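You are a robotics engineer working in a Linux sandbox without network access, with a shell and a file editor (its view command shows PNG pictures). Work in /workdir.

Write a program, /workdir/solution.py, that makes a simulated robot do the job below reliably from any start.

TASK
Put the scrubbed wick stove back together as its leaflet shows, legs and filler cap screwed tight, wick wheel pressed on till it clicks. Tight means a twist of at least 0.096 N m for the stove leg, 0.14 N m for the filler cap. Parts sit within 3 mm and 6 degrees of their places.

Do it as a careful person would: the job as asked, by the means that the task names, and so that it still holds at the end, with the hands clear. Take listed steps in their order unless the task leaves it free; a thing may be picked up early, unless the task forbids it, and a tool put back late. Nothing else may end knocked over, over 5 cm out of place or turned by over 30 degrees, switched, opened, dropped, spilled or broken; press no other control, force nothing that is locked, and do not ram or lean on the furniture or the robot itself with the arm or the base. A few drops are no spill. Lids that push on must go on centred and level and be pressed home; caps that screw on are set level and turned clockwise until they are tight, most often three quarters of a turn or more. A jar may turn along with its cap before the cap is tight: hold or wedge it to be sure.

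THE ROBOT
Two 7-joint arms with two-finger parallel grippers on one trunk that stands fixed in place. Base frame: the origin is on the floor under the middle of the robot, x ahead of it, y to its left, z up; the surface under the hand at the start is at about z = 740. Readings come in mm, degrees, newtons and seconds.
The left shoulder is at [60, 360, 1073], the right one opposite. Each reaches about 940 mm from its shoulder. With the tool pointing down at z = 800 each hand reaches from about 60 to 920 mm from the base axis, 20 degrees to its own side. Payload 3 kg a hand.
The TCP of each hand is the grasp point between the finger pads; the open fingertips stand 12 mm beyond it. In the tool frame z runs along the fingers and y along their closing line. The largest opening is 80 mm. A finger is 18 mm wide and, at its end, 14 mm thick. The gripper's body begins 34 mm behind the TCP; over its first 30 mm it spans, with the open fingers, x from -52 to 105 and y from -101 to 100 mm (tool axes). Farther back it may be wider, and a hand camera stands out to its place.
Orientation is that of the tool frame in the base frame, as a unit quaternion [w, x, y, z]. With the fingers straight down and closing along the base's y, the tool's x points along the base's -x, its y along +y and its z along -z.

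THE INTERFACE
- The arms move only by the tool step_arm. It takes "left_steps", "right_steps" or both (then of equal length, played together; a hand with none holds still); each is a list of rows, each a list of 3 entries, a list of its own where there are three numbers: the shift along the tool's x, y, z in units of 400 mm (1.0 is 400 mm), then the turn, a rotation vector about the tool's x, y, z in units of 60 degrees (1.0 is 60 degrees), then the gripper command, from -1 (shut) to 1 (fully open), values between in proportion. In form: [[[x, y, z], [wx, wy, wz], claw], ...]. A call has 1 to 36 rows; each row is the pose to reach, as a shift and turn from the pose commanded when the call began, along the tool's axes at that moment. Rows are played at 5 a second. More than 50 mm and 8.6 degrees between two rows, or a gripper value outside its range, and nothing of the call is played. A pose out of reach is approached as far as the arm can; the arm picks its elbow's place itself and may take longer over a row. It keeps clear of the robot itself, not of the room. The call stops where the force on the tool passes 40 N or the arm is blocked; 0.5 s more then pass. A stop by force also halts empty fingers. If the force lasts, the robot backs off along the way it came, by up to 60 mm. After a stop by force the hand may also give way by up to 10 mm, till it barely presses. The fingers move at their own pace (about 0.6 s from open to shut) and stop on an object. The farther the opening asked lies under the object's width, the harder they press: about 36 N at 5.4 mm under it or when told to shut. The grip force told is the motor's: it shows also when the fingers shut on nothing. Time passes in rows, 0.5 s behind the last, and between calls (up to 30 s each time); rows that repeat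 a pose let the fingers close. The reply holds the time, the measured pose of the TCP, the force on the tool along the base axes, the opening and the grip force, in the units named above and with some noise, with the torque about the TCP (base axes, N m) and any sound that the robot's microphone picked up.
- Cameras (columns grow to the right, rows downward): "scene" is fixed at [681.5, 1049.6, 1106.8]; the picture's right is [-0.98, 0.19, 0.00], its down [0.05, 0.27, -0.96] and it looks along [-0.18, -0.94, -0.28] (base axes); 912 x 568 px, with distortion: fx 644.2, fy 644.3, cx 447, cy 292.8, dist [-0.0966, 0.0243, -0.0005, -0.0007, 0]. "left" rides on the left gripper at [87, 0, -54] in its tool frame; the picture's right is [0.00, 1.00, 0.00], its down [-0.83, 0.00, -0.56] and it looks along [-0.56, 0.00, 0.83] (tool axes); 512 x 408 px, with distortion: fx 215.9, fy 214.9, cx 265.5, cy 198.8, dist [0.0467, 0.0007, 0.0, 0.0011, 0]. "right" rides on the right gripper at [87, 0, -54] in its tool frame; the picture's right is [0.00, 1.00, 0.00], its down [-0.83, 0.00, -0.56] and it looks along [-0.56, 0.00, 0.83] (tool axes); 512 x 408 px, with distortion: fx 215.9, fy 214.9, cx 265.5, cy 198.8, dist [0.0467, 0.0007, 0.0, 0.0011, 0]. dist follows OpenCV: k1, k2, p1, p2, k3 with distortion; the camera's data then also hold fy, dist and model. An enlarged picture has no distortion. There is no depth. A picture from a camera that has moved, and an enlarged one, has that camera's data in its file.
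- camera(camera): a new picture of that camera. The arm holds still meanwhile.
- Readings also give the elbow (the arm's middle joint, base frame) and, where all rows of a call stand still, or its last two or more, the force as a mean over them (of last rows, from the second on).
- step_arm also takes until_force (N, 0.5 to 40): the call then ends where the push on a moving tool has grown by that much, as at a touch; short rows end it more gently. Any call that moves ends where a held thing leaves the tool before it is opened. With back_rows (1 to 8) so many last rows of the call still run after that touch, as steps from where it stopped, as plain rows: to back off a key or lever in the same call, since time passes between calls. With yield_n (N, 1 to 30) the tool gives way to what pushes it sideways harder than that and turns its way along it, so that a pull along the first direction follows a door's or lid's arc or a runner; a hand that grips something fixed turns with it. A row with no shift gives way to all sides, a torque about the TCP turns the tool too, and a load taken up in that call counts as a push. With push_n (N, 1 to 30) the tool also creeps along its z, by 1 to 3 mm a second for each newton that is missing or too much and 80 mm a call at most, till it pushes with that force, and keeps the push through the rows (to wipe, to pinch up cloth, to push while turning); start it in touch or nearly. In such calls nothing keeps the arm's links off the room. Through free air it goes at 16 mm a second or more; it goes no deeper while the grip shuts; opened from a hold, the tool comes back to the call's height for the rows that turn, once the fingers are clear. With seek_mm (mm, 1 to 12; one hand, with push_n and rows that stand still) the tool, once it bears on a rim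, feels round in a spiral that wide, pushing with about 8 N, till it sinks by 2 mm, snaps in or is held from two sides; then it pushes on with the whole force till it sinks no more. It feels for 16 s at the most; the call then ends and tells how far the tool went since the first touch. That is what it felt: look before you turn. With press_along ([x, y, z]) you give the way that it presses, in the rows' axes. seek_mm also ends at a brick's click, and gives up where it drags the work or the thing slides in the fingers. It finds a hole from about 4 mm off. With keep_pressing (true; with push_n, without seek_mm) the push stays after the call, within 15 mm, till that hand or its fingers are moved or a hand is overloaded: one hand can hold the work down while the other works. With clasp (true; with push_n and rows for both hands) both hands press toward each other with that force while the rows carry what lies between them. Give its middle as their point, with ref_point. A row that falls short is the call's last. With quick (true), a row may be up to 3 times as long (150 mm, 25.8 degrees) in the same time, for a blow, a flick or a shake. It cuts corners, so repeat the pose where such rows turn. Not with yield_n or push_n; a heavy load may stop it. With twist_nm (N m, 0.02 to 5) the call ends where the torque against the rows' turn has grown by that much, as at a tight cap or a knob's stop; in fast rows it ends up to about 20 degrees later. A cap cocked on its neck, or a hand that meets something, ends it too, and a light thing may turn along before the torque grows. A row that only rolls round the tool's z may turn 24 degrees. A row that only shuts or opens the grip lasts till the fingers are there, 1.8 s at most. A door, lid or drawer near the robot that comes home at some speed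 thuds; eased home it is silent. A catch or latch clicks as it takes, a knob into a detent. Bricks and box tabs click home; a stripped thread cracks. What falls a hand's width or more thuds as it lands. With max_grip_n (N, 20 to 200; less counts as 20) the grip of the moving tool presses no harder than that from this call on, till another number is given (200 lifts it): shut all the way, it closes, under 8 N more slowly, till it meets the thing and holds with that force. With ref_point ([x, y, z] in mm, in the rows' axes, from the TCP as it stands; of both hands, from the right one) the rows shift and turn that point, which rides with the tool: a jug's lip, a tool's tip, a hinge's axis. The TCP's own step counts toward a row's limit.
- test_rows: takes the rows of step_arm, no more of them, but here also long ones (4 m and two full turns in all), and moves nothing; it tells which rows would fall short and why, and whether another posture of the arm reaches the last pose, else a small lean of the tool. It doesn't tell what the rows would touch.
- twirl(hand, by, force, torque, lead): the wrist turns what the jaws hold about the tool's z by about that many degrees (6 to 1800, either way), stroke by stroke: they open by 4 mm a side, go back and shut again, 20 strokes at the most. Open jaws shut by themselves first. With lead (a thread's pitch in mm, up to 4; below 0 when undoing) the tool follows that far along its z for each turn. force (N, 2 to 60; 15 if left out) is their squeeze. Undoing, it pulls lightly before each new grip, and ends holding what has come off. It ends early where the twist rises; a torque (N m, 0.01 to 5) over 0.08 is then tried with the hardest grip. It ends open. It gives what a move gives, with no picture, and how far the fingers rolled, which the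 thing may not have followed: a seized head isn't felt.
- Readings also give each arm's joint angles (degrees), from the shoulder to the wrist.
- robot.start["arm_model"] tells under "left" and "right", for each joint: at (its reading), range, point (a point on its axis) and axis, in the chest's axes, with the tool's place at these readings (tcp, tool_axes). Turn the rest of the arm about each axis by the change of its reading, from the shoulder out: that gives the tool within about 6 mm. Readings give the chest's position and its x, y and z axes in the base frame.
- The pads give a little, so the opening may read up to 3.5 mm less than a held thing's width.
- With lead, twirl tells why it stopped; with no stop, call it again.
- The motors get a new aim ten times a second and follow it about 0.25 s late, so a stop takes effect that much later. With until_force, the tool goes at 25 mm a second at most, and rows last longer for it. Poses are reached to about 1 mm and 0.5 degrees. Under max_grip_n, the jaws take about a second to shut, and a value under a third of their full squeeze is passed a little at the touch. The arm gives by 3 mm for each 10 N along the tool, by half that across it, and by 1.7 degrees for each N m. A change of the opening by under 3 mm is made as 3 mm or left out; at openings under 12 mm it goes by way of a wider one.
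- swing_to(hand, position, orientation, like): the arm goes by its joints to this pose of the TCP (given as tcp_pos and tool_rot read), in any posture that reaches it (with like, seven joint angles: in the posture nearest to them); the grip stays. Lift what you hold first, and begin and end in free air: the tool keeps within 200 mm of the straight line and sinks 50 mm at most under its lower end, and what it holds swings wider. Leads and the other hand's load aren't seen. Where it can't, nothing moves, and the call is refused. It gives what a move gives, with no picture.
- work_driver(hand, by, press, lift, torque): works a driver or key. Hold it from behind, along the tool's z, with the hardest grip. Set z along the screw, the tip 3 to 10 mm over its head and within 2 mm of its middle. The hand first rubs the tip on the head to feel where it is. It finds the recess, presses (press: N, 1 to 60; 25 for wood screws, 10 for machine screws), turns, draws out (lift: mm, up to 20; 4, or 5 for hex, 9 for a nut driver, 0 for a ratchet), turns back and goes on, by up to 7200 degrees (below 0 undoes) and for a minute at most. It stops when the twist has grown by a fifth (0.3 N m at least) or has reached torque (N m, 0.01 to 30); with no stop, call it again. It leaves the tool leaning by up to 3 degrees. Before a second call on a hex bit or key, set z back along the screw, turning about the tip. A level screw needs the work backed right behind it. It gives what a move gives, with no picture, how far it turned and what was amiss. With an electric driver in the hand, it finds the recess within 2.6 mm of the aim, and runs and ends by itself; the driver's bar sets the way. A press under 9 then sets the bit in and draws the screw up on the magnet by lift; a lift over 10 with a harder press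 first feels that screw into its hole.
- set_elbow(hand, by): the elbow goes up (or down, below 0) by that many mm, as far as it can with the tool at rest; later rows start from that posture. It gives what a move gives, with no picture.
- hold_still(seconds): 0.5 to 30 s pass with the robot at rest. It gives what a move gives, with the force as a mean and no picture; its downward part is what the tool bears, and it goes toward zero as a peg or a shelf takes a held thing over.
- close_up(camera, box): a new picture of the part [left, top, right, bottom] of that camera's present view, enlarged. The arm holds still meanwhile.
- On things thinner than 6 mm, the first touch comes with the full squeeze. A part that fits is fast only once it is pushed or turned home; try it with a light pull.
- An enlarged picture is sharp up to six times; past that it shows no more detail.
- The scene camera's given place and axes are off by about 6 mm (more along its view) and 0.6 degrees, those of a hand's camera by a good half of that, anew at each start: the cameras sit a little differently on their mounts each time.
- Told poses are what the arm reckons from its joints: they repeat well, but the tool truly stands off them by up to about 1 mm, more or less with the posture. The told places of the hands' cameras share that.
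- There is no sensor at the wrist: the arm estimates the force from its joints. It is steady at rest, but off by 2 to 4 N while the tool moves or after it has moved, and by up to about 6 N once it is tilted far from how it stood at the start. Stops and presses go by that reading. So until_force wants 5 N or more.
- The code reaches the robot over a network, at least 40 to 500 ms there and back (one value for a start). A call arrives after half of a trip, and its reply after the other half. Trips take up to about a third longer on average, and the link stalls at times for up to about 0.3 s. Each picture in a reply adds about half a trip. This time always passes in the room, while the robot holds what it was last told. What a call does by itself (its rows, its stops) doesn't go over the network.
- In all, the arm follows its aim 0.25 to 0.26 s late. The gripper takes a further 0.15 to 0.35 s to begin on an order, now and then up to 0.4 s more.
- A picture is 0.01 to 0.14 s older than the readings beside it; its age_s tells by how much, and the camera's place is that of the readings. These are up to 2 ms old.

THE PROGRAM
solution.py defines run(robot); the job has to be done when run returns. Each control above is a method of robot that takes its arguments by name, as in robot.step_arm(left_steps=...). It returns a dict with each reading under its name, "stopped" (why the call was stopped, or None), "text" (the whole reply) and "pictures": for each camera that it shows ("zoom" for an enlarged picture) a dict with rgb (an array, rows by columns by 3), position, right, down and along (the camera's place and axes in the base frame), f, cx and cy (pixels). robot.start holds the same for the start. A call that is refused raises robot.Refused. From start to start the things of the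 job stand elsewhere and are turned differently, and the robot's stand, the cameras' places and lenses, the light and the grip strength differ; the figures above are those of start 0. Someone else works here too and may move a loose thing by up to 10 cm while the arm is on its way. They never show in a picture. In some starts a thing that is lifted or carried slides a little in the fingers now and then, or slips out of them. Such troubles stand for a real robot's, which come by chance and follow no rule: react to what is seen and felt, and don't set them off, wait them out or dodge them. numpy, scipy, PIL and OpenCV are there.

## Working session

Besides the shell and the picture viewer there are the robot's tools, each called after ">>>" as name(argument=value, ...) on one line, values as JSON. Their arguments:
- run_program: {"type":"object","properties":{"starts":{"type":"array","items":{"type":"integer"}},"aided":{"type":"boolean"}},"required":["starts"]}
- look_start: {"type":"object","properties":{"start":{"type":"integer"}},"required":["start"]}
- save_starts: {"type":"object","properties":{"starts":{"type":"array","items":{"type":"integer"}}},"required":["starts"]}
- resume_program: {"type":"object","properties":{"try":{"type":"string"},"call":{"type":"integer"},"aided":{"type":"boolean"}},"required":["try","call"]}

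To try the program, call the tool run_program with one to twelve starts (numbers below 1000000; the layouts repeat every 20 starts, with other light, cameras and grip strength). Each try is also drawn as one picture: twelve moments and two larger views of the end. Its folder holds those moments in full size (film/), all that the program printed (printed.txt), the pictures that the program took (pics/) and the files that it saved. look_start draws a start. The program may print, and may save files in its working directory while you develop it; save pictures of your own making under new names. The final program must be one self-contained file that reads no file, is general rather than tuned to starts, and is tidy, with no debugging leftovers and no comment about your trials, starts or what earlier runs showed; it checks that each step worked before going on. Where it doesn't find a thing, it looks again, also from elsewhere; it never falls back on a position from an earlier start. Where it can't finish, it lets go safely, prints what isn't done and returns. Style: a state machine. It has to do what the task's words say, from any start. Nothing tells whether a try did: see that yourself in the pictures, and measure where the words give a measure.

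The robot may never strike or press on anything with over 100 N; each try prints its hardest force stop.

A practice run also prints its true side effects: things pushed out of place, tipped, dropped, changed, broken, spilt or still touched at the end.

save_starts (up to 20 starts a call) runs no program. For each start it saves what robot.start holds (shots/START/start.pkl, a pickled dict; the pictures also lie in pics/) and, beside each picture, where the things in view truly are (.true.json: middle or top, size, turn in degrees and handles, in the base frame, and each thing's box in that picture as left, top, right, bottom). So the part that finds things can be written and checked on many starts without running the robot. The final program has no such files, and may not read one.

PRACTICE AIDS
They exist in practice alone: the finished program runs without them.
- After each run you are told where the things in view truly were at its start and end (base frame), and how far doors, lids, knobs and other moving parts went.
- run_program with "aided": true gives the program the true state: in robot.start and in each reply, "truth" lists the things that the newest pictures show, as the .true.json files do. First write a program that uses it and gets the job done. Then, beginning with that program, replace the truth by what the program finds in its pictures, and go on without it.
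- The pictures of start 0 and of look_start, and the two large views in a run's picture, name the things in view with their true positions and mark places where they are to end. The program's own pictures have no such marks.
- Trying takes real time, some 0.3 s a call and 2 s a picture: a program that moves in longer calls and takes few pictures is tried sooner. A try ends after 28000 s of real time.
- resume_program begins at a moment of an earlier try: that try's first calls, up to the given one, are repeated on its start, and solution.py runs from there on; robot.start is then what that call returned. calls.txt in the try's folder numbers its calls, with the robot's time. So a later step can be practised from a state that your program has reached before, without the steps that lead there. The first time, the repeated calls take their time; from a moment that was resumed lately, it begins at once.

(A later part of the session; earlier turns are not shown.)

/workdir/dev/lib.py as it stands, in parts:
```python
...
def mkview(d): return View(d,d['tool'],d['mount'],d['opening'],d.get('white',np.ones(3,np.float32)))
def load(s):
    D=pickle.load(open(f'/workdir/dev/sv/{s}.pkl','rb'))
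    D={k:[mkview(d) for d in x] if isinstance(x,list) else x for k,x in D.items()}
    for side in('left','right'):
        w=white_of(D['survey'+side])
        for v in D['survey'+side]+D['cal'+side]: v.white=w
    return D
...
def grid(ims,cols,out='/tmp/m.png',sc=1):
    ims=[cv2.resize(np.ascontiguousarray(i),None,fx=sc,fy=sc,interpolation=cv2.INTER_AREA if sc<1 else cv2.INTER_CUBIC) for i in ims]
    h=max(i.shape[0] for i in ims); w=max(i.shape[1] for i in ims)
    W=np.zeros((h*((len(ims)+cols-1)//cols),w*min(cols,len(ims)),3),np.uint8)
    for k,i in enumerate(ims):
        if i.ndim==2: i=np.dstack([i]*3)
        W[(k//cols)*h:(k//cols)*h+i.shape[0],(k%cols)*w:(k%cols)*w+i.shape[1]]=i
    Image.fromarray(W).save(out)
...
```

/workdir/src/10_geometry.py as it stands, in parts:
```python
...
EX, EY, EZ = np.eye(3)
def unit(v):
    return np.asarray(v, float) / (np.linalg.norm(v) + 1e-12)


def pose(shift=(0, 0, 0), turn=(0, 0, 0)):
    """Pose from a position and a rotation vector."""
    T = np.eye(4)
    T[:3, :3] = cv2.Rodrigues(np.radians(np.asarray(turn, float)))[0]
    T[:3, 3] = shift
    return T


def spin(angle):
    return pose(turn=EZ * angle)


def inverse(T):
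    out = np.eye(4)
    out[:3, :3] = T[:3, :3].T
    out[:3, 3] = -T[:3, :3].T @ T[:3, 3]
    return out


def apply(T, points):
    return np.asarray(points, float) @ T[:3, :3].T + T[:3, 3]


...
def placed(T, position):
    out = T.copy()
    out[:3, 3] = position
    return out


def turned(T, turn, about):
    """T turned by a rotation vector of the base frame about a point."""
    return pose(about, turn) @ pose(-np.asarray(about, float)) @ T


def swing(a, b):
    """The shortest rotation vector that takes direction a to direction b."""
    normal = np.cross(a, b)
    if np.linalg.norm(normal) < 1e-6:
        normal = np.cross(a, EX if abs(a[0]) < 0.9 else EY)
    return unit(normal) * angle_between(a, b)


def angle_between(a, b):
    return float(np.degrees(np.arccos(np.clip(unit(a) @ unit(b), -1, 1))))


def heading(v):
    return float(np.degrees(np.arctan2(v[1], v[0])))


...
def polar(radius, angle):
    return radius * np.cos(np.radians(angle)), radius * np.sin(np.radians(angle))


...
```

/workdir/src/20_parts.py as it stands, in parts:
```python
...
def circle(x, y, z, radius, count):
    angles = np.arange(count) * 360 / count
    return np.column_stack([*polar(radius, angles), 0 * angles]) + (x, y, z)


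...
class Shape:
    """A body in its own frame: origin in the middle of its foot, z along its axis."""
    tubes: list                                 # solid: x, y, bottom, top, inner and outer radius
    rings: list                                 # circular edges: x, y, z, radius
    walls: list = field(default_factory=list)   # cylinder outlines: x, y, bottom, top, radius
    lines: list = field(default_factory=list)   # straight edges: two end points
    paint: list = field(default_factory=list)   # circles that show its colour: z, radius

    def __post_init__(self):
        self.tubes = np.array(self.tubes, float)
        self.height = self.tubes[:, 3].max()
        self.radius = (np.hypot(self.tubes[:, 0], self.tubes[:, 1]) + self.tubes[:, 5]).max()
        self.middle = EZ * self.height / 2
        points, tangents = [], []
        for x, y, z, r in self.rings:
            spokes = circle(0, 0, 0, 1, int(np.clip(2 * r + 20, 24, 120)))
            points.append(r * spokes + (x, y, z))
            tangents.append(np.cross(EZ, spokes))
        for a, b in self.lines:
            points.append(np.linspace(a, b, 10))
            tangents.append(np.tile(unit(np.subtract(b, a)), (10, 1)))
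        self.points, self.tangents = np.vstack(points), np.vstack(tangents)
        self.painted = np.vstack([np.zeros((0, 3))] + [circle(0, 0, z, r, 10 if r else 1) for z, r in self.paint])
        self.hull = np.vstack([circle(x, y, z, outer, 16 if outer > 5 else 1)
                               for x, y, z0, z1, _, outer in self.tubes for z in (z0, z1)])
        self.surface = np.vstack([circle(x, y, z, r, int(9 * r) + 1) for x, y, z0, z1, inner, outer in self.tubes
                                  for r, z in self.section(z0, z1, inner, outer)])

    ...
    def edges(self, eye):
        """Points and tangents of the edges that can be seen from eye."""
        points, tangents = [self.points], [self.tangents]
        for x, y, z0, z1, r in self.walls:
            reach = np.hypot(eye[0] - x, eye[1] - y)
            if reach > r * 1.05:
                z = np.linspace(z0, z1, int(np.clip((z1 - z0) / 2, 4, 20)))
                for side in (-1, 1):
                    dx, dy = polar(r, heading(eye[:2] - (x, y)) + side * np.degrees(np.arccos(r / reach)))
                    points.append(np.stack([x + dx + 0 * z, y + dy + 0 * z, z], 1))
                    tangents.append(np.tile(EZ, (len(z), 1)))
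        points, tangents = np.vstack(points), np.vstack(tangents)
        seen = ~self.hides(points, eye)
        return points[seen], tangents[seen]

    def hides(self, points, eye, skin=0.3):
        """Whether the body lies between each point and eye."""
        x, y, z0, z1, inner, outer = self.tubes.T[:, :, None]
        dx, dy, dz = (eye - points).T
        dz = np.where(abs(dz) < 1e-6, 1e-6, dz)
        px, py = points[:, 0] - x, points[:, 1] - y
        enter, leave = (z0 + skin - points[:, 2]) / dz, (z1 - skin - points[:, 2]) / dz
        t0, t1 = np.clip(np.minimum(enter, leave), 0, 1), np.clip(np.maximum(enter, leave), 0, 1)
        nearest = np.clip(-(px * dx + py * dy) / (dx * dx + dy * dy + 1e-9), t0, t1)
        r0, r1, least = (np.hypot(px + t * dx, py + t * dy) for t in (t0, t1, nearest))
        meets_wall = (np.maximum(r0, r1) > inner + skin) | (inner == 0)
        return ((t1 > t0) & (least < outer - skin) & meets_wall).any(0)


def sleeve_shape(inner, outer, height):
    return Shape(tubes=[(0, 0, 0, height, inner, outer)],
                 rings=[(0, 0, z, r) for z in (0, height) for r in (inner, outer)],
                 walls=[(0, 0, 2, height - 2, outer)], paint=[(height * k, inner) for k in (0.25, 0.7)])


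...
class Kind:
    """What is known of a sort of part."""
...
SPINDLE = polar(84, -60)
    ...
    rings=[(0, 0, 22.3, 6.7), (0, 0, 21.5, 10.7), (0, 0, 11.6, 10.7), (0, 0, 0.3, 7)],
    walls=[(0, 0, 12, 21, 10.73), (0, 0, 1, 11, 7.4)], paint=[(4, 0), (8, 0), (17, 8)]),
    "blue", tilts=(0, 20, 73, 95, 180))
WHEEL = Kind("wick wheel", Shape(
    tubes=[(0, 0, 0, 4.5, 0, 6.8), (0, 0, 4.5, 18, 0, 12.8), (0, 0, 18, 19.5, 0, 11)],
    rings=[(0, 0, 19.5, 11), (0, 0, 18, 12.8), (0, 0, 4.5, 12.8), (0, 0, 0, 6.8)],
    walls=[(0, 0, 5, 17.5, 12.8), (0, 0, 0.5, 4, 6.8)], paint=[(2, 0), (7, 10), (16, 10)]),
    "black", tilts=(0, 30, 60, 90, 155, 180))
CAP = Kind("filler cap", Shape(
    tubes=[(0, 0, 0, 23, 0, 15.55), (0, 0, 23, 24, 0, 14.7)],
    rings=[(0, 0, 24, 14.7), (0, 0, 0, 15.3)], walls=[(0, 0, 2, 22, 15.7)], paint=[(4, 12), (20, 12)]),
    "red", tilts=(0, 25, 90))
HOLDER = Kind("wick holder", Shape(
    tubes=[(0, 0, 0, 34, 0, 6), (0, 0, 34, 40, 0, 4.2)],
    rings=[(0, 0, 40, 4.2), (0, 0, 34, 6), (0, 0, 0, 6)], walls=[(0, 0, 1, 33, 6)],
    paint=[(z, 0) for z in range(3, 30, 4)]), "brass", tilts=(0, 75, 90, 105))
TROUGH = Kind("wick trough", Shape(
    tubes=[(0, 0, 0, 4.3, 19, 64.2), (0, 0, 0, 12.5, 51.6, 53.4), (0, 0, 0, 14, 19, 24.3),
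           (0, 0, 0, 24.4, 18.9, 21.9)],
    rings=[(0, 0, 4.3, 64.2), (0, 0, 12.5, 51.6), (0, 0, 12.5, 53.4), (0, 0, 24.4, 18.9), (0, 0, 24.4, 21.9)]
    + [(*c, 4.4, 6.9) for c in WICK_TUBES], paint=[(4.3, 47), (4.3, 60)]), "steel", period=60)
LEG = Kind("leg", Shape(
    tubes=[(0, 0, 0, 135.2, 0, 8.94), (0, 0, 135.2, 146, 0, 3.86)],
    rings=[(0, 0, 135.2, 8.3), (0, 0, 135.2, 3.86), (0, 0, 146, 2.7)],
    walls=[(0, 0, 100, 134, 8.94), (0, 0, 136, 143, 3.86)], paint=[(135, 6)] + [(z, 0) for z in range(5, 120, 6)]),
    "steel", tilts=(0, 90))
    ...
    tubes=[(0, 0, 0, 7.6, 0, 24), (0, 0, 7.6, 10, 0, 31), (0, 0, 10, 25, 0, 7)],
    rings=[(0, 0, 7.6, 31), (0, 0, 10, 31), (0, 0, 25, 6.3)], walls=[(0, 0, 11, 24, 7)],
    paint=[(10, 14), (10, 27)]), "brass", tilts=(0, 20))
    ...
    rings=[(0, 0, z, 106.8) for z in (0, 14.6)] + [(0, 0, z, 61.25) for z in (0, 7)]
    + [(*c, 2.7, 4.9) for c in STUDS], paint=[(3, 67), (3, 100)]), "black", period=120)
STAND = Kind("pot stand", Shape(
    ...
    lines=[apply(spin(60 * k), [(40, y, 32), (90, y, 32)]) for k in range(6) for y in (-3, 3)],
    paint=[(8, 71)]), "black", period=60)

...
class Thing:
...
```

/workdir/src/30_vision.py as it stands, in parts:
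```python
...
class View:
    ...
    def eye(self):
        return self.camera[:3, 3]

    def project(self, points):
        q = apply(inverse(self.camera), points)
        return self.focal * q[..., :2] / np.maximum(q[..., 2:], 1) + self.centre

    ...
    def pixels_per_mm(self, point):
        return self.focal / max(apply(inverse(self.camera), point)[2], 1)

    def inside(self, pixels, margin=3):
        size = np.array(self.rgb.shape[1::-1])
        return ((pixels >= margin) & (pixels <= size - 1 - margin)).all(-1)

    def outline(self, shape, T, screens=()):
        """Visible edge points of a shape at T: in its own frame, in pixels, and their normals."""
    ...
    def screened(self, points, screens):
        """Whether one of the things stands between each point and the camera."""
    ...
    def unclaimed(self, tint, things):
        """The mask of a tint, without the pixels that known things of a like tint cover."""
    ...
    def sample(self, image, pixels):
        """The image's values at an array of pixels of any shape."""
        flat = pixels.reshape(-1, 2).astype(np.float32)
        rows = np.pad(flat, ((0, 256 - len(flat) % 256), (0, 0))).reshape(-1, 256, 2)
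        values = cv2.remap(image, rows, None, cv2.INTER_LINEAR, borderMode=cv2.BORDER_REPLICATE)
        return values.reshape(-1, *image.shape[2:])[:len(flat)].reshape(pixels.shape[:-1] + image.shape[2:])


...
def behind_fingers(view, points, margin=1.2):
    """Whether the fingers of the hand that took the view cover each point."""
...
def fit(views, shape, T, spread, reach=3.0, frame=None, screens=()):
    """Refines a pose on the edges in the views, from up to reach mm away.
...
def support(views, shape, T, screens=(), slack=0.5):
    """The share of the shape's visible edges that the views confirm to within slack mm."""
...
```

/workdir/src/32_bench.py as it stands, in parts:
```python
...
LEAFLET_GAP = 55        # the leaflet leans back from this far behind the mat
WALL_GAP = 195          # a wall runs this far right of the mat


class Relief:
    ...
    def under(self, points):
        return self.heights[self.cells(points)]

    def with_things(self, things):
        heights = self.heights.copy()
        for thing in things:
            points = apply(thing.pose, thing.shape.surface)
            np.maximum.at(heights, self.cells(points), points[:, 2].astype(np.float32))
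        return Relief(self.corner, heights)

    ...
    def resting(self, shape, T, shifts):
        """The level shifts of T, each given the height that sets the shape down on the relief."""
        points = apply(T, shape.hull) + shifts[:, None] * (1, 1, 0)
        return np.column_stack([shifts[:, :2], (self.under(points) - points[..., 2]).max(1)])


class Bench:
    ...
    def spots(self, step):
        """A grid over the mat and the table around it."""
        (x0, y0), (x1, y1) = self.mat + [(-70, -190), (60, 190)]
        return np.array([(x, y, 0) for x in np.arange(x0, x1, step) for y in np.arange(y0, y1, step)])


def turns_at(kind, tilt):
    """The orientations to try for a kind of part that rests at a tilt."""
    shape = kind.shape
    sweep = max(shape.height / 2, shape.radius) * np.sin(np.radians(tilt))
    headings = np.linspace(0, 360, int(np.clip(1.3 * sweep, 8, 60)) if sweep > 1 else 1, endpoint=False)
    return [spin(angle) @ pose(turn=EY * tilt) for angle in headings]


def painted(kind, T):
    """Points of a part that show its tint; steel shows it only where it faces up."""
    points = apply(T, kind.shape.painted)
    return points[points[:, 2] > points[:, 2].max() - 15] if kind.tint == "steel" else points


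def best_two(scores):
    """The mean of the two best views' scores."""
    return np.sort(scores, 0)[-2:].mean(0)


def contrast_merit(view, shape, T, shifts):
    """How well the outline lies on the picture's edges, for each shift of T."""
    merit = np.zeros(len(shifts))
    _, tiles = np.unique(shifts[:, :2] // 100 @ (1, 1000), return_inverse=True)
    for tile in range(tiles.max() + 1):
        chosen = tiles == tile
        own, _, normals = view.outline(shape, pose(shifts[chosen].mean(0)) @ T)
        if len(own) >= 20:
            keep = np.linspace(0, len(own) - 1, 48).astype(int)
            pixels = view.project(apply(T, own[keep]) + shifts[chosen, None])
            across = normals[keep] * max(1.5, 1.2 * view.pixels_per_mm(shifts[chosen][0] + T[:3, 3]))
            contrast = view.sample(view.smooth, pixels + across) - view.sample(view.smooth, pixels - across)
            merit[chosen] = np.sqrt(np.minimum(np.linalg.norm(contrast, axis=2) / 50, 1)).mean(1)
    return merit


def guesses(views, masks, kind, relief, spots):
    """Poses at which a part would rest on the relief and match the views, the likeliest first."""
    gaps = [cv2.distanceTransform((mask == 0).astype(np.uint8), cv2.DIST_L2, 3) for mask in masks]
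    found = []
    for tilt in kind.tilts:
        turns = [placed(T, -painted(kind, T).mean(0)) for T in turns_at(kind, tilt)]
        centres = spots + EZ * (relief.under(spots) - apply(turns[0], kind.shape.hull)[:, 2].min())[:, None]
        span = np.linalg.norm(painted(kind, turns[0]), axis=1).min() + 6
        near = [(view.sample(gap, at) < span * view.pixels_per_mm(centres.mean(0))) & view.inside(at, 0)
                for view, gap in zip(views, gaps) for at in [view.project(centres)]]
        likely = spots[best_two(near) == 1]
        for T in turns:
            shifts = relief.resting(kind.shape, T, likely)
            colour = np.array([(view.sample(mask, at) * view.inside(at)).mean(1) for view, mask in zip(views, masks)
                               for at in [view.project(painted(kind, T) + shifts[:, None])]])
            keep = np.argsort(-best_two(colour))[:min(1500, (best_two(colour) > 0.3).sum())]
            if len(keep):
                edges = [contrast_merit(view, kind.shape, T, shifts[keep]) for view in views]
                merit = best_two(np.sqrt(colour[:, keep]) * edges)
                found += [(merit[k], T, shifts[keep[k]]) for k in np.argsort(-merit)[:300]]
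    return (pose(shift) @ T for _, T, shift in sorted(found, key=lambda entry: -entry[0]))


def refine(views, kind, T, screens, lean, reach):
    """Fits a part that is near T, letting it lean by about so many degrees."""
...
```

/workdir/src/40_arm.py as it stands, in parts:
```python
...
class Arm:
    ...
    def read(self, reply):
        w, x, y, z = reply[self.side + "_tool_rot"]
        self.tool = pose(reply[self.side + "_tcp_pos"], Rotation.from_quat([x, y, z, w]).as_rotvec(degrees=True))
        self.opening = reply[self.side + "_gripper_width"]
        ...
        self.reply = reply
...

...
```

```bash
cd /workdir; cat dev/show.py; cat dev/exp2.py; ls runs/013_start0 runs/010_start0; python - <<'E'
import pickle
for r in ('010','013'):
    V=pickle.load(open(f'/workdir/runs/{r}_start0/views.pkl','rb'))
    print(r,len(V),[ (k,v.get('name')) if isinstance(v,dict) else type(v) for k,v in enumerate(V)], V[0].keys() if isinstance(V[0],dict) else '')
E
```

```text
import sys
exec(open('/workdir/dev/lib.py').read())
S=pickle.load(open(sys.argv[1]+'/views.pkl','rb'))
sel=S if len(sys.argv)<3 else eval('[S[i] for i in '+sys.argv[2]+']')
ims=[]
for t,d in sel:
    im=np.ascontiguousarray(d['rgb']).copy(); cv2.putText(im,t,(5,25),0,.9,(255,255,0),2); ims.append(im)
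print(len(S)); grid(ims,int(sys.argv[3]) if len(sys.argv)>3 else 4,sc=float(sys.argv[4]) if len(sys.argv)>4 else .7)
def best_seat(B,xy,z,want):
    y=min(range(0,360,2),key=lambda y:abs(wrap(yaw_of(on(xy,z,y)@inverse(B))-want))); return on(xy,z,y)
def run(robot):
    L,R=setup(robot)
    travel(R,hand_pose((450,-200,1100)))
    L.go(hand_pose((450,620,1150)))
    W=pose((433.16,250.51,752.12),swing(EZ,(-1,-.06,0)))
    c=apply(W,EZ*12); yaw=heading(W[:3,2])%360
    travel(R,hand_pose(c+EZ*250,yaw,43)); print(R.joints)
    G=pick(R,hand_pose(c+EZ*5.5+W[:3,2]*4,yaw,43),44,'wheel',up=200); B=inhand(R,WHEEL,inverse(G)@W,'wheel')
    seat(R,WHEEL,B,best_seat(B,SPINDLE,67,100),'wheel',20,force=8); print(R.joints)
    keep('wheel set',R.look(apply(TK,(*SPINDLE,65)),30))
    G=R.tool.copy()
    R.play([raised(G,-k) for k in np.arange(1,22,1)],until_force=32); say(R,'press'); print('   foot',(R.tool@B)[:3,3]-TK[:3,3],R.reply['text'][-200:])
    keep('wheel set',R.look(apply(TK,(*SPINDLE,65)),30))
    release(R,40,'wheel',apply(TK,(*SPINDLE,70)))
    travel(R,hand_pose((450,-480,1100)))
    for k,p in enumerate([(519,230,750),(534,316,750),(570,298,750),(458,196,750),(426,372,740),(510,492,740)]):
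        T=locate(L,HOLDER,pose(p),'holder',d=230 if k<4 else 290)
        yaw,pitch=[(0,0),(-120,0),(0,0),(0,0),(0,0),(-90,25)][k]
        G=hand_pose(T[:3,3]+EZ*37,yaw,pitch)
        if k==4: G=hand_pose(T[:3,3]+EZ*37,0,-12)
        if k==5: G=hand_pose(T[:3,3]+EZ*37,-90,-25)
        travel(L,raised(G,200)); G=pick(L,G,26,'holder',up=170); B=inhand(L,HOLDER,inverse(G)@T,'holder')
        xy=WICK_TUBES[k]; want=wrap(heading(xy)+90+50,180)-50
        seat(L,HOLDER,B,best_seat(B,xy,72,want),'holder',30,force=6,z=960); release(L,20,'holder',apply(TK,(*xy,75)))
    L.go(raised(L.tool,100))
runs/010_start0:
calls.txt
film
film.png
pics
printed.txt
solution.py
views.pkl

runs/013_start0:
calls.txt
film
film.png
pics
printed.txt
solution.py
views.pkl
010 12 [<class 'tuple'>, <class 'tuple'>, <class 'tuple'>, <class 'tuple'>, <class 'tuple'>, <class 'tuple'>, <class 'tuple'>, <class 'tuple'>, <class 'tuple'>, <class 'tuple'>, <class 'tuple'>, <class 'tuple'>] 
013 12 [<class 'tuple'>, <class 'tuple'>, <class 'tuple'>, <class 'tuple'>, <class 'tuple'>, <class 'tuple'>, <class 'tuple'>, <class 'tuple'>, <class 'tuple'>, <class 'tuple'>, <class 'tuple'>, <class 'tuple'>] 
```

```bash
cd /workdir; python dev/show.py runs/013_start0 "range(12)" 4 0.75; cat dev/exp_head.py
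```

```text
12

import pickle, base64
np.set_printoptions(precision=2,suppress=True,linewidth=170)
SAVED=[]
def keep(tag,v):
    SAVED.append((tag,dict(rgb=v.rgb,f=v.focal,cx=v.centre[0],cy=v.centre[1],tool=v.tool,mount=v.mount,opening=v.opening)))
    pickle.dump(SAVED,open('views.pkl','wb')); return v
def claw(w): return float(np.clip(w/40-1,-1,1))
def say(a,tag):
    r=a.reply; s=a.side
    extra=[l for l in r['text'].split('\n') if not l.startswith(('left','right','t:','chest'))]
    print(f"{tag}: t{r['t']:.0f} p{a.tool[:3,3]} F{a.force} M{r[s+'_moment']} w{a.opening} g{r[s+'_grasp_force']} ",' | '.join(extra)[:110])
def travel(a,goal,z=1000):
    h=max(z,goal[2,3])
    if a.tool[2,3]<h-3: a.go(raised(a.tool,h-a.tool[2,3]))
    a.go(raised(goal,h-goal[2,3]))
    if goal[2,3]<h-1: a.go(goal)
def locate(a,shape,T,tag,spread=(4,4,1,1,1,.1),d=190,z=1000):
    c=apply(T,EZ*shape.height/2); vs=[]
    for k,(yaw,pitch) in enumerate(((0,25),(0,-5))):
        H=a.aimed(c,d+shape.radius*1.2,yaw,pitch)
        travel(a,H,z) if k==0 else a.go(H)
        vs.append(keep(tag,a.look(c,max(shape.radius,min(shape.height/2,60))*1.3+8)))
    T=fit(vs,shape,T,spread,3); print(tag,'at',T[:3,3],T[:3,2],round(support(vs,shape,T),2)); return T
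def pick(a,G,width,tag,up=60,**o):
    a.claw=claw(width); a.go(raised(G,up)); a.go(raised(G,15)); a.play([raised(G,8),G,G],until_force=12); say(a,tag+' down')
    a.claw=-1.0; a.play([G]*3,**o); say(a,tag+' shut'); got=a.tool.copy()
    a.go(raised(G,up),pace=20); return got
def inhand(a,shape,B,tag):
    T=a.tool@B; v=keep(tag+' held',a.look(apply(T,[(0,0,0),(0,0,shape.height)]),shape.radius+10))
    F=fit([v],shape,T,(2,1,1,1,3,.1),2,frame=a.tool)
    B2=inverse(a.tool)@F; d=B2@inverse(B); print(tag,'in hand',d[:3,3],turn_of(d),round(support([v],shape,F),2),'w',a.opening); return B2
def seat(a,shape,B,S,tag,depth,force=6,z=1000):
    G=S@inverse(B); travel(a,raised(G,10),z); keep(tag+' over',a.look(S[:3,3],max(30,shape.radius+10))); say(a,tag+' over')
    a.play([raised(G,10-k) for k in np.arange(2,depth+10.1,2)],until_force=force); say(a,tag+' in'); print('   foot',(a.tool@B)[:3,3]-TK[:3,3])
def release(a,width,tag,c,m=40):
    a.claw=claw(width); a.play([a.tool]*3); say(a,tag+' open'); a.go(raised(a.tool,50),pace=20); keep(tag+' after',a.look(c,m))
def setup(robot):
    if 'left' not in robot.start['pictures']:
        robot.start['pictures']={s:dict(rgb=np.zeros((408,512,3)),f=215.9,cx=265.5,cy=198.8,dist=[.0467]) for s in('left','right')}
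    robot.start['arm_model']={'left': {'at': [-1.17, -11.6, 1.21, 136.62, 0.3, 54.99, -0.15], 'range': [[-164.0, 164.0], [-99.0, 99.0], [-164.0, 164.0], [6.0, 174.0], [-164.0, 164.0], [-33.0, 179.0], [-209.0, 119.0]], 'point': [[60.0, 360.0, 0.0], [60.0, 360.0, 0.0], [-3.5, 358.7, 309.5], [77.3, 358.6, 326.1], [439.1, 359.2, 173.3], [439.1, 359.2, 173.3], [527.1, 359.4, 66.3]], 'axis': [[0.0, 0.0, -1.0], [-0.0204, 0.9998, 0.0], [0.201, 0.0041, -0.9796], [0.0003, 1.0, 0.0042], [-0.8189, -0.0022, 0.5739], [-0.0027, 1.0, 0.0], [0.0002, 0.0, 1.0]], 'slides': [False, False, False, False, False, False, False], 'tcp': [527.1, 359.4, -33.7], 'tool_axes': [[-1.0, -0.0002, 0.0002], [-0.0002, 1.0, 0.0], [-0.0002, 0.0, -1.0]]}, 'right': {'at': [17.91, 10.55, 6.05, 107.33, -1.27, 62.18, 24.4], 'range': [[-164.0, 164.0], [-99.0, 99.0], [-164.0, 164.0], [6.0, 174.0], [-164.0, 164.0], [-33.0, 179.0], [-209.0, 119.0]], 'point': [[60.0, -360.0, 0.0], [60.0, -360.0, 0.0], [115.1, -342.2, 310.7], [189.1, -309.1, 295.6], [534.1, -154.3, 189.4], [534.1, -154.3, 189.4], [614.2, -117.9, 82.4]], 'axis': [[0.0, 0.0, 1.0], [-0.3076, 0.9515, 0.0], [0.1742, 0.0563, 0.9831], [-0.4045, 0.9143, 0.0193], [0.8051, 0.366, -0.4667], [-0.414, 0.9103, -0.0003], [0.0002, -0.0002, -1.0]], 'slides': [False, False, False, False, False, False, False], 'tcp': [614.2, -117.9, -17.6], 'tool_axes': [[-1.0, -0.0009, -0.0002], [-0.0009, 1.0, -0.0002], [0.0002, -0.0002, -1.0]]}}
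    L,R=Arm(robot,'left'),Arm(robot,'right'); L.mount,R.mount=ML,MR
    return L,R
def on(xy,z,yaw=0): return TK@pose((*xy,z),EZ*yaw)
ML=np.array([[0.0012988058380625576, -0.8292689145975549, -0.5588482623965009, 92.19732802050218], [0.9999984520263137, 0.00041368676650720625, 0.0017102070741026984, -1.1383147001033387], [-0.0011870334334392945, -0.5588496185410279, 0.8292681682098836, -56.1821722805996], [0.0, 0.0, 0.0, 1.0]])
MR=np.array([[0.0009474694734490964, -0.8265939408357783, -0.5627979737642759, 84.79297536936397], [0.999995826743984, 0.002319186745318119, -0.0017227499691324145, 2.8434596191097397], [0.00272924828710588, -0.5627939928112401, 0.8265926886062862, -49.65726258524894], [0.0, 0.0, 0.0, 1.0]])
TK=pose((555,45.4,749.5))
def swingto(a,T,like):
    x,y,z,w=Rotation.from_matrix(T[:3,:3]).as_quat()
    a.read(a.robot.swing_to(hand=a.side,position=T[:3,3].tolist(),orientation=[w,x,y,z],like=list(like))); say(a,'swing'); print(a.joints)
```

View /tmp/m.png

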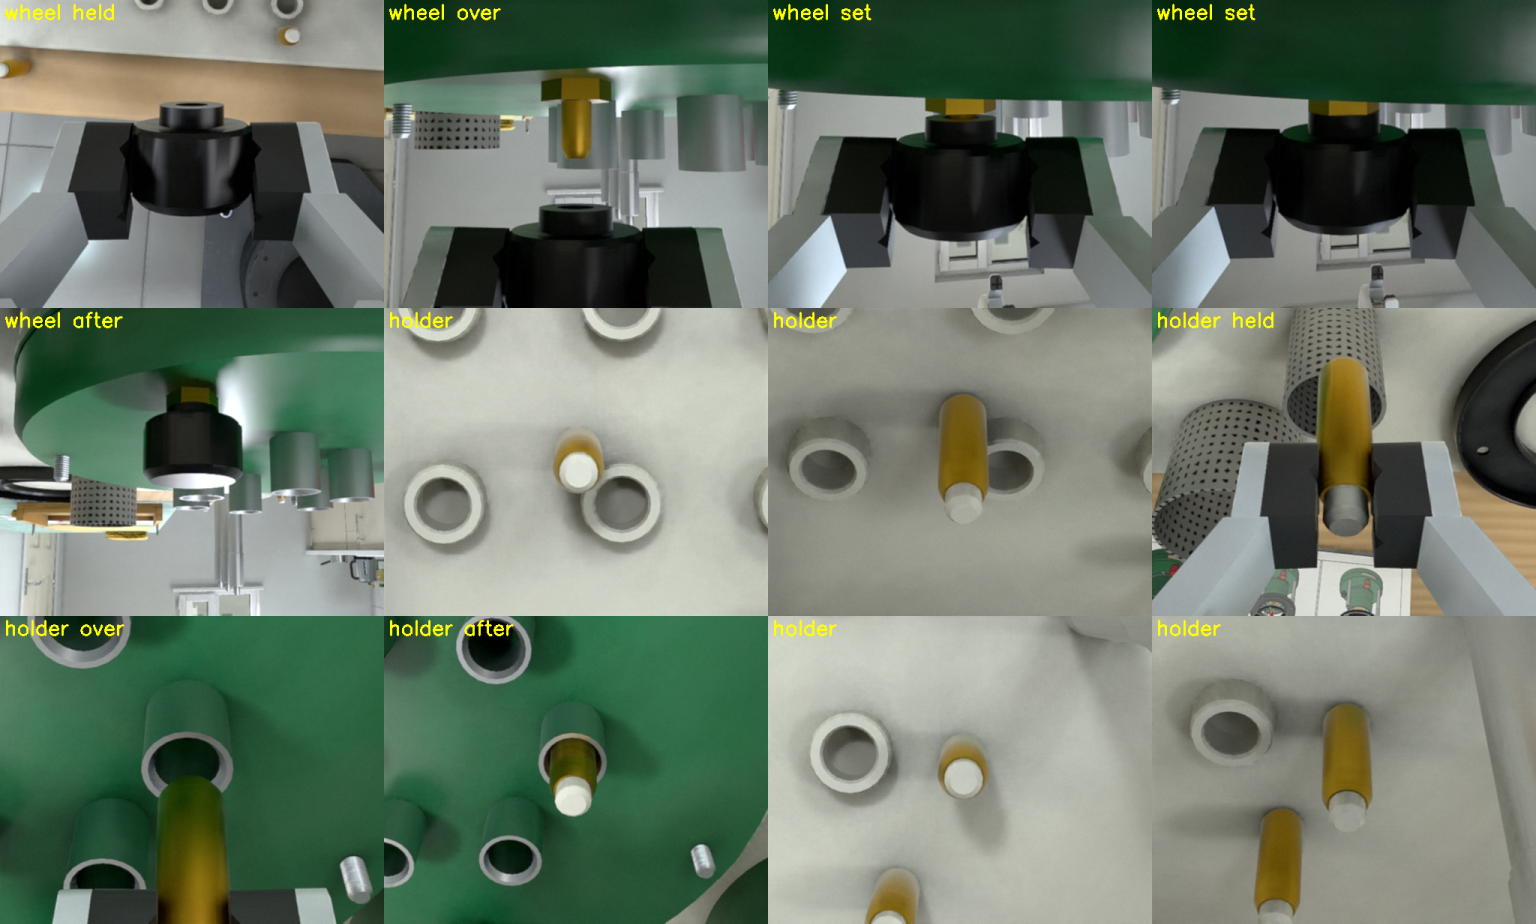

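```bash
cd /workdir; cat > dev/t10.py <<'E'
exec(open('/workdir/dev/lib.py').read())
S=pickle.load(open('runs/013_start0/views.pkl','rb'))
V=[mkview(d) for t,d in S]
H=Shape(tubes=[(0,0,0,1.5,0,5),(0,0,1.5,32,0,6),(0,0,32,33,0,5.2),(0,0,33,39.2,0,4.6),(0,0,39.2,40,0,3.8)],
  rings=[(0,0,39.2,4.6),(0,0,33,4.65),(0,0,32,6),(0,0,0,5)],walls=[(0,0,2.5,31,6),(0,0,33.5,38.5,4.6)])
ims=[]
def big(v,sh,T,half=150,sc=2):
    im=cv2.resize(v.rgb,None,fx=sc,fy=sc,interpolation=cv2.INTER_CUBIC)
    for u in v.outline(sh,T)[1]: cv2.circle(im,(int(((u[0]+.5)*sc-.5)*8),int(((u[1]+.5)*sc-.5)*8)),7,(255,0,255),-1,cv2.LINE_AA,3)
    c=(v.project(apply(T,sh.middle))*sc).astype(int); h=int(half*sc*.8)
    im=np.pad(im,((h,h),(h,h),(0,0))); return im[c[1]:c[1]+2*h,c[0]:c[0]+2*h]
T=fit(V[5:7],H,pose((519,230,750)),(4,4,2,.5,.5,0),3); print(T[:3,3],support(V[5:7],H,T))
ims+=[big(v,H,T) for v in V[5:7]]
v=V[7]; T=fit([v],H,v.tool@pose((0,0,37),(0,180,0)),(2,1,2,1,3,0),2,frame=v.tool); print(inverse(v.tool)@T,support([v],H,T)); ims.append(big(v,H,T))
W=Shape(tubes=[(0,0,0,4.5,0,6.8),(0,0,4.5,18,0,12.8),(0,0,18,20,0,11)],rings=[(0,0,20,11),(0,0,18,12.8),(0,0,4.5,12.8),(0,0,0,6.8)],walls=[(0,0,5,17.5,12.8),(0,0,.5,4,6.8)])
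TK=pose((555,45.4,749.5))
for k in (3,4):
    T=fit([V[k]],W,TK@pose((*SPINDLE,56.2)),(1,1,1,1,1,0),2); print(T[:3,3]-TK[:3,3],support([V[k]],W,T)); ims.append(big(V[k],W,T))
v=V[0]; T=fit([v],W,v.tool@inverse(V[3].tool)@TK@pose((*SPINDLE,56.2)),(2,1,2,1,3,0),2,frame=v.tool); print(support([v],W,T));ims.append(big(v,W,T))
grid(ims,3)
E
python dev/t10.py
```

```text
[518.73 230.55 748.84] 0.7914793
[[-1.   -0.   -0.03  1.72]
 [ 0.    1.   -0.    0.23]
 [ 0.03 -0.   -1.   36.09]
 [ 0.    0.    0.    1.  ]] 0.6864359
[ 41.9  -72.52  55.61] 0.7121653
[ 41.81 -72.81  55.44] 0.76706946
0.7129388
```

View /tmp/m.png

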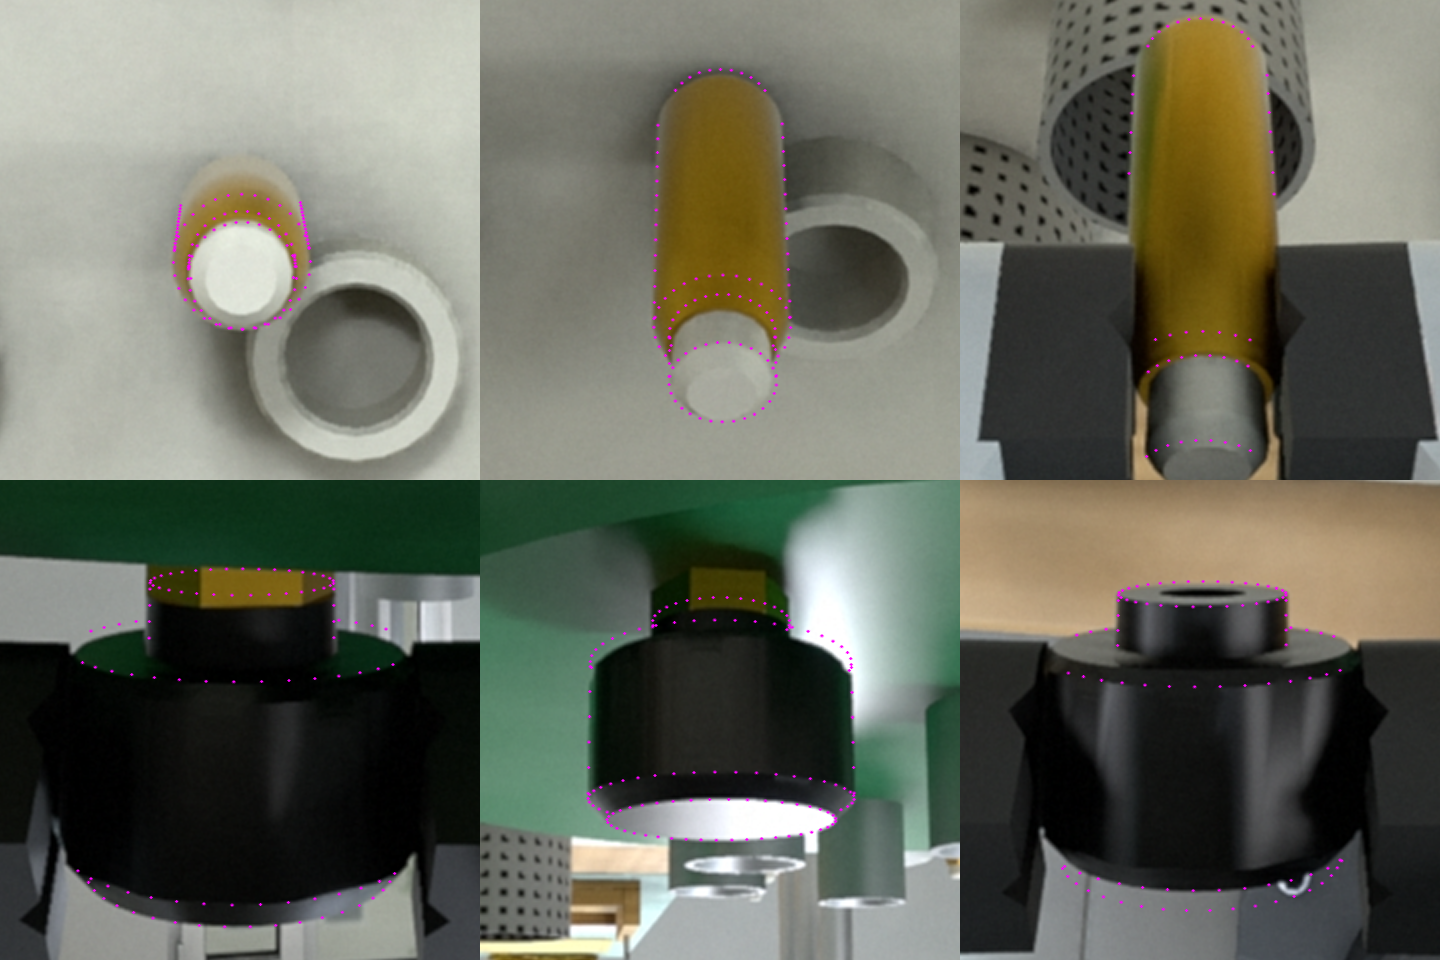

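```bash
cd /workdir; python - <<'E'
import re
p='src/20_parts.py'; s=open(p).read()
s=s.replace('''    walls: list = field(default_factory=list)   # cylinder outlines: x, y, bottom, top, radius
''','''    bevels: list = field(default_factory=list)  # circles that show only in the outline: z, radius
    walls: list = field(default_factory=list)   # cylinder outlines: bottom, top, radius
''')
old=s[s.index("        points, tangents = [], []\n"):s.index("        self.painted =")]
new='''        points, tangents = [], []
        for x, y, z, r in [(0, 0, *bevel) for bevel in self.bevels] + self.rings:
            spokes = circle(0, 0, 0, 1, int(np.clip(2 * r + 20, 24, 120)))
            points.append(r * spokes + (x, y, z))
            tangents.append(np.cross(EZ, spokes))
        for a, b in self.lines:
            points.append(np.linspace(a, b, 10))
            tangents.append(np.tile(unit(np.subtract(b, a)), (10, 1)))
        self.points, self.tangents = np.vstack(points), np.vstack(tangents)
        self.soft = slice(sum(map(len, points[:len(self.bevels)])))
'''
s=s.replace(old,new)
old=s[s.index("        for x, y, z0, z1, r in self.walls:"):s.index("    def hides(")]
new='''        reach = np.hypot(eye[0], eye[1])
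        for z0, z1, r in self.walls:
            if reach > r * 1.05:
                z = np.linspace(z0, z1, int(np.clip((z1 - z0) / 2, 4, 20)))
                for side in (-1, 1):
                    x, y = polar(r, heading(eye) + side * np.degrees(np.arccos(r / reach)))
                    points.append(np.stack([x + 0 * z, y + 0 * z, z], 1))
                    tangents.append(np.tile(EZ, (len(z), 1)))
        points, tangents = np.vstack(points), np.vstack(tangents)
        seen = ~self.hides(points, eye)
        if self.bevels:
            seen[self.soft] &= ~self.hides(points[self.soft], 2 * points[self.soft] - eye)
        return points[seen], tangents[seen]

'''
s=s.replace(old,new)
s=s.replace("walls=[(0, 0, 2, height - 2, outer)]","walls=[(2, height - 2, outer)]")
s=s.replace("walls=[(0, 0, 12, 21, 10.73), (0, 0, 1, 11, 7.4)]","walls=[(12, 21, 10.73), (1, 11, 7.4)]")
old=s[s.index("WHEEL = Kind"):s.index("TROUGH = Kind")]
new='''WHEEL = Kind("wick wheel", Shape(
    tubes=[(0, 0, 0, 4.2, 0, 6.9), (0, 0, 4.2, 5, 0, 12), (0, 0, 5, 18, 0, 12.8), (0, 0, 18, 19.7, 0, 11)],
    rings=[], bevels=[(0, 6.9), (4.2, 12), (5, 12.8), (18, 12.8), (19.7, 11)],
    walls=[(5.5, 17.5, 12.8), (0.5, 3.7, 6.9)], paint=[(2, 0), (7, 10), (16, 10)]),
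    "black", tilts=(0, 90, 30, 60, 155, 180))
CAP = Kind("filler cap", Shape(
    tubes=[(0, 0, 0, 23, 0, 15.55), (0, 0, 23, 24, 0, 14.7)],
    rings=[(0, 0, 24, 14.7), (0, 0, 0, 15.3)], walls=[(2, 22, 15.7)], paint=[(4, 12), (20, 12)]),
    "red", tilts=(0, 25, 90, 180))
HOLDER = Kind("wick holder", Shape(
    tubes=[(0, 0, 0, 2.5, 0, 4.6), (0, 0, 2.5, 33.4, 0, 6), (0, 0, 33.4, 39, 0, 4.5), (0, 0, 39, 40, 0, 3.4)],
    rings=[(0, 0, 39, 4.5), (0, 0, 34, 4.5)], bevels=[(0, 4.6), (2.5, 6), (33.4, 6)],
    walls=[(3, 33, 6), (35, 38.5, 4.5)], paint=[(z, 0) for z in range(3, 30, 4)]),
    "brass", tilts=(90, 0, 75, 105))
'''
s=s.replace(old,new)
s=s.replace("walls=[(0, 0, 100, 134, 8.94), (0, 0, 136, 143, 3.86)]","walls=[(100, 134, 8.94), (136, 143, 3.86)]")
s=s.replace("walls=[(0, 0, 11, 24, 7)]","walls=[(11, 24, 7)]")
s=s.replace('paint=[(8, 71)]), "black", period=60)','paint=[(8, 71)]), "black", tilts=(0, 7), period=60)')
s=s.replace('paint=[(3, 67), (3, 100)]), "black", period=120)','paint=[(3, 67), (3, 100)]), "black", tilts=(0, 5), period=120)')
s=s.replace('paint=[(4.3, 47), (4.3, 60)]), "steel", period=60)','paint=[(4.3, 47), (4.3, 60)]),\n    "steel", tilts=(0, 8), period=60)')
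s=s.replace('"blue", tilts=(0, 20, 73, 95, 180))','"blue", tilts=(0, 73, 20, 95, 180))')
open(p,'w').write(s)

p='src/32_bench.py'; s=open(p).read()
old=s[s.index("def contrast_merit"):]
new='''def contrast_merit(view, shape, T, shifts):
    """How well the outline lies on the picture's edges, for each shift of T."""
    merit = np.zeros(len(shifts))
    tiles = shifts[:, :2] // 100 @ (1, 1000)
    for tile in np.unique(tiles):
        chosen = tiles == tile
        there = pose(shifts[chosen].mean(0)) @ T
        own, _, normals = view.outline(shape, there)
        if len(own) >= 20:
            keep = np.linspace(0, len(own) - 1, 48).astype(int)
            pixels = view.project(apply(T, own[keep]) + shifts[chosen, None])
            across = normals[keep] * max(1.5, 1.2 * view.pixels_per_mm(there[:3, 3]))
            contrast = view.sample(view.smooth, pixels + across) - view.sample(view.smooth, pixels - across)
            merit[chosen] = np.sqrt(np.minimum(np.linalg.norm(contrast, axis=2) / 50, 1)).mean(1)
    return merit


def guesses(views, masks, kind, tilt, relief, spots):
    """Poses at which a part would rest on the relief and match the views, the likeliest first."""
    turns = [placed(T, -painted(kind, T).mean(0)) for T in turns_at(kind, tilt)]
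    centres = spots + EZ * (relief.under(spots) - apply(turns[0], kind.shape.hull)[:, 2].min())[:, None]
    span = np.linalg.norm(painted(kind, turns[0]), axis=1).min() + 6
    near = []
    for view, mask in zip(views, masks):
        gap, at = cv2.distanceTransform((mask == 0).astype(np.uint8), cv2.DIST_L2, 3), view.project(centres)
        near.append((view.sample(gap, at) < span * view.pixels_per_mm(centres.mean(0))) & view.inside(at, 0))
    likely = best_two(near) == 1
    found = []
    for T in turns:
        shifts = relief.resting(kind.shape, T, spots[likely])
        merit = np.zeros((len(views), len(shifts)))
        for row, view, mask, shown in zip(merit, views, masks, np.array(near)[:, likely]):
            at = view.project(painted(kind, T) + shifts[shown, None])
            row[shown] = (view.sample(mask, at) * view.inside(at)).mean(1)
        colour = best_two(merit)
        keep = np.argsort(-colour)[:min(6000 // len(turns) + 100, (colour > 0.3).sum())]
        merit, shifts = np.sqrt(merit[:, keep]), shifts[keep]
        for row, view in zip(merit, views):
            row[row > 0] *= contrast_merit(view, kind.shape, T, shifts[row > 0])
        found += [(value, T, shift) for value, shift in zip(best_two(merit), shifts)]
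    return (pose(shift) @ T for _, T, shift in sorted(found, key=lambda entry: -entry[0]))


def refine(views, kind, T, screens, lean, reach):
    """Fits a part that is near T, letting it lean by about so many degrees."""
    shape = kind.shape
    T = fit(views, shape, T, (6, 6, 4 if lean else 1.5, lean, lean, 0), reach, screens=screens)
    if kind.period:
        yaws = np.arange(-kind.period / 2, kind.period / 2, 2.5)
        T = max((T @ spin(yaw) for yaw in yaws), key=lambda T: support(views, shape, T, screens, 1.0))
        T = fit(views, shape, T, (3, 3, 1.5, lean, lean, 3), 2.5, screens=screens)
    return T


def likeness(views, masks, kind, T, screens):
    """How well the views confirm both the edges and the colour of a part, from 0 to 1."""
    edges, colours = [], []
    for view, mask in zip(views, masks):
        points = painted(kind, T)
        pixels = view.project(points)
        seen = view.inside(pixels) & ~view.screened(points, screens) & ~behind_fingers(view, points)
        if seen.mean() > 0.3:
            edges.append(support([view], kind.shape, T, screens))
            colours.append(view.sample(mask, pixels[seen]).mean())
    if not edges:
        return 0.0
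    doubt = 1 if len(edges) >= min(2, len(views)) else 0.6
    return float(doubt * np.mean(edges) * np.sqrt(best_two(colours)))


def settle(views, masks, kind, T, screens, reach=3.5):
    """The part that the views show near T; it is taken as upright unless it clearly leans."""
    shares = [view.inside(view.project(painted(kind, T))).mean() for view in views]
    near = [views[k] for k in np.argsort(shares)[-4:] if shares[k] > 0]
    options = [(refine(near, kind, T, screens, 10, reach), 0.9 if T[2, 2] > 0.9 else 1.0)]
    if T[2, 2] > 0.97:
        upright = turned(T, swing(T[:3, 2], EZ), apply(T, kind.shape.points.mean(0)))
        options.append((refine(near, kind, upright, screens, 0, reach), 1.0))
    things = [Thing(kind, T, trust * likeness(views, masks, kind, T, screens)) for T, trust in options]
    return max(things, key=lambda thing: thing.likeness)


def search(views, kind, bench, known, spots, count):
    """The things of a kind that the views show at the spots, beside the known ones; the best first."""
    shape, relief, found = kind.shape, bench.ground.with_things(known), []
    for tilt in kind.tilts:
        sure = [thing for thing in found if thing.likeness > SURE]
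        if len(sure) >= count:
            break
        masks, tried = [view.unclaimed(kind.tint, known + sure) for view in views], []
        for T in guesses(views, masks, kind, tilt, relief, spots):
            middle = apply(T, shape.middle)
            axes = [axis for at, axis in tried if np.linalg.norm(at - middle) < max(shape.radius, 15)]
            if len(axes) < 4 and all(angle_between(axis, T[:3, 2]) > 15 for axis in axes):
                tried.append((middle, T[:3, 2]))
                found = distinct(found + [settle(views, masks, kind, T, known)])
                if len(tried) > 2 * (count - len(sure)) + 2 or sum(thing.likeness > SURE for thing in found) >= count:
                    break
    return found


def distinct(things):
    """The best of the things, without those that overlap a better one."""
    kept = []
    for thing in sorted(things, key=lambda thing: -thing.likeness):
        core = apply(thing.pose, np.outer(np.linspace(0.15, 0.85, 5), 2 * thing.shape.middle))
        if all(np.linalg.norm(core - other.middle, axis=1).min() > 1.7 * thing.shape.radius for other in kept):
            kept.append(thing)
    return kept
'''
s=s.replace(old,new)
s=s.replace("WALL_GAP = 195          # a wall runs this far right of the mat\n","WALL_GAP = 195          # a wall runs this far right of the mat\nSURE = 0.7              # the likeness at which a search looks no further\n")
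open(p,'w').write(s)
E
(time python dev/tsearch.py "[21,23]" v) > /tmp/a.txt 2>&1 & (time python dev/tsearch.py "[27,28]" v) > /tmp/b.txt 2>&1; wait; cat /tmp/a.txt /tmp/b.txt
```

```text
21 mat [[-115.0, -441.0], [246.0, 450.0]]
  top plate        1.4s [0.86] [(1.5, 0, 0)]
  jacket           2.0s [0.74] [(1.5, 0, 0)]
  pot stand        1.8s [0.88] [(1.8, 0, 0)]
  wick trough      1.7s [0.83] [(1.6, 0, 0)]
  wide sleeve      3.1s [0.77] [(2.5, 0, 0)]
  narrow sleeve    1.2s [0.71] [(2.3, 0, 0)]
  flame spreader   0.6s [0.84] [(1.2, 0, 0)]
  filler cap       1.2s [0.83] []
  fuel strainer    1.4s [0.89] [(1.1, 0, 0)]
  leg              0.6s [0.94 0.89 0.87] [(1.0, 0, 0), (1.2, 0, 0)]
  wick wheel       2.7s [0.87] []
  wick holder      10.6s [0.76 0.76 0.74 0.73 0.67 0.62 0.62] [(1.0, 0, 0), (0.6, 0, 0), (1.2, 0, 0), (0.7, 0, 0), (0.8, 0, 0), (90.0, 0, 0)]
  socket on the mat 1.7s [1.   1.   0.95 0.91 0.86 0.82] []
23 mat [[-115.0, -440.0], [244.0, 449.0]]
  top plate        1.6s [0.91] [(1.7, 0, 0)]
  jacket           1.5s [0.77] [(0.8, 0, 0)]
  pot stand        13.1s [0.71 0.36] [(1.5, 7, 7)]
  wick trough      5.5s [0.9] [(1.0, 0, 0)]
  wide sleeve      2.7s [0.82] [(2.1, 0, 0)]
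  narrow sleeve    1.0s [0.8] [(1.9, 0, 0)]
  flame spreader   0.7s [0.73] [(3.1, 11, 23)]
  filler cap       0.7s [0.76] []
  fuel strainer    0.8s [0.91] [(0.6, 0, 0)]
  leg              1.8s [0.97 0.97 0.96] [(0.9, 0, 0), (1.1, 0, 0)]
  wick wheel       6.3s [0.7  0.45] []
  wick holder      9.6s [0.81 0.78 0.72 0.69 0.65 0.64 0.64] [(48.1, 0, 0), (1.4, 91, 90), (1.2, 0, 0), (1.3, 0, 0), (1.5, 0, 0), (174.0, 0, 0)]
  socket on the mat 1.1s [1.   1.   0.99 0.98 0.98 0.98] []

real	1m27.697s
user	1m24.220s
sys	0m0.878s
27 mat [[-115.0, -438.0], [244.0, 452.0]]
  top plate        1.4s [0.87] [(1.7, 0, 0)]
  jacket           1.9s [0.81] [(0.7, 0, 0)]
  pot stand        1.9s [0.85] [(1.0, 0, 0)]
  wick trough      1.1s [0.91] [(1.1, 0, 0)]
  wide sleeve      2.4s [0.78] [(2.7, 0, 0)]
  narrow sleeve    1.4s [0.8] [(1.1, 0, 0)]
  flame spreader   0.9s [0.97] [(0.3, 0, 0)]
  filler cap       0.7s [0.86] []
  fuel strainer    1.3s [0.93] [(1.5, 0, 0)]
  leg              0.6s [0.98 0.96 0.85] [(1.1, 0, 0), (0.9, 0, 0)]
  wick wheel       6.8s [0.72 0.43] []
  wick holder      5.0s [0.9  0.82 0.8  0.78 0.77 0.7  0.61] [(1.8, 0, 0), (2.0, 90, 90), (1.5, 0, 0), (1.1, 0, 0), (1.4, 0, 0), (0.9, 0, 0)]
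  socket on the mat 1.8s [1.   0.99 0.99 0.99 0.97 0.95] []
28 mat [[-115.0, -440.0], [245.0, 450.0]]
  top plate        2.4s [0.89] [(0.9, 0, 0)]
  jacket           3.8s [0.82] [(0.9, 0, 0)]
  pot stand        1.7s [0.91] [(1.0, 0, 0)]
  wick trough      1.2s [0.93] [(1.7, 0, 0)]
  wide sleeve      1.3s [0.76] [(1.2, 0, 0)]
  narrow sleeve    0.8s [0.72] [(21.3, 0, 21)]
  flame spreader   1.1s [0.86] [(1.4, 19, 19)]
  filler cap       1.0s [0.92] []
  fuel strainer    0.5s [0.97] [(1.1, 0, 0)]
  leg              1.0s [0.96 0.94 0.89] [(0.8, 0, 0), (0.9, 0, 0)]
  wick wheel       12.4s [0.71 0.53] []
  wick holder      9.6s [0.82 0.79 0.71 0.66 0.65 0.65 0.59] [(1.1, 0, 0), (1.4, 0, 0), (1.0, 0, 0), (97.9, 0, 0), (1.2, 0, 0), (5.7, 103, 90)]
  socket on the mat 1.7s [1.   0.99 0.99 0.98 0.94 0.94] []

real	1m16.574s
user	1m13.825s
sys	0m1.094s
```

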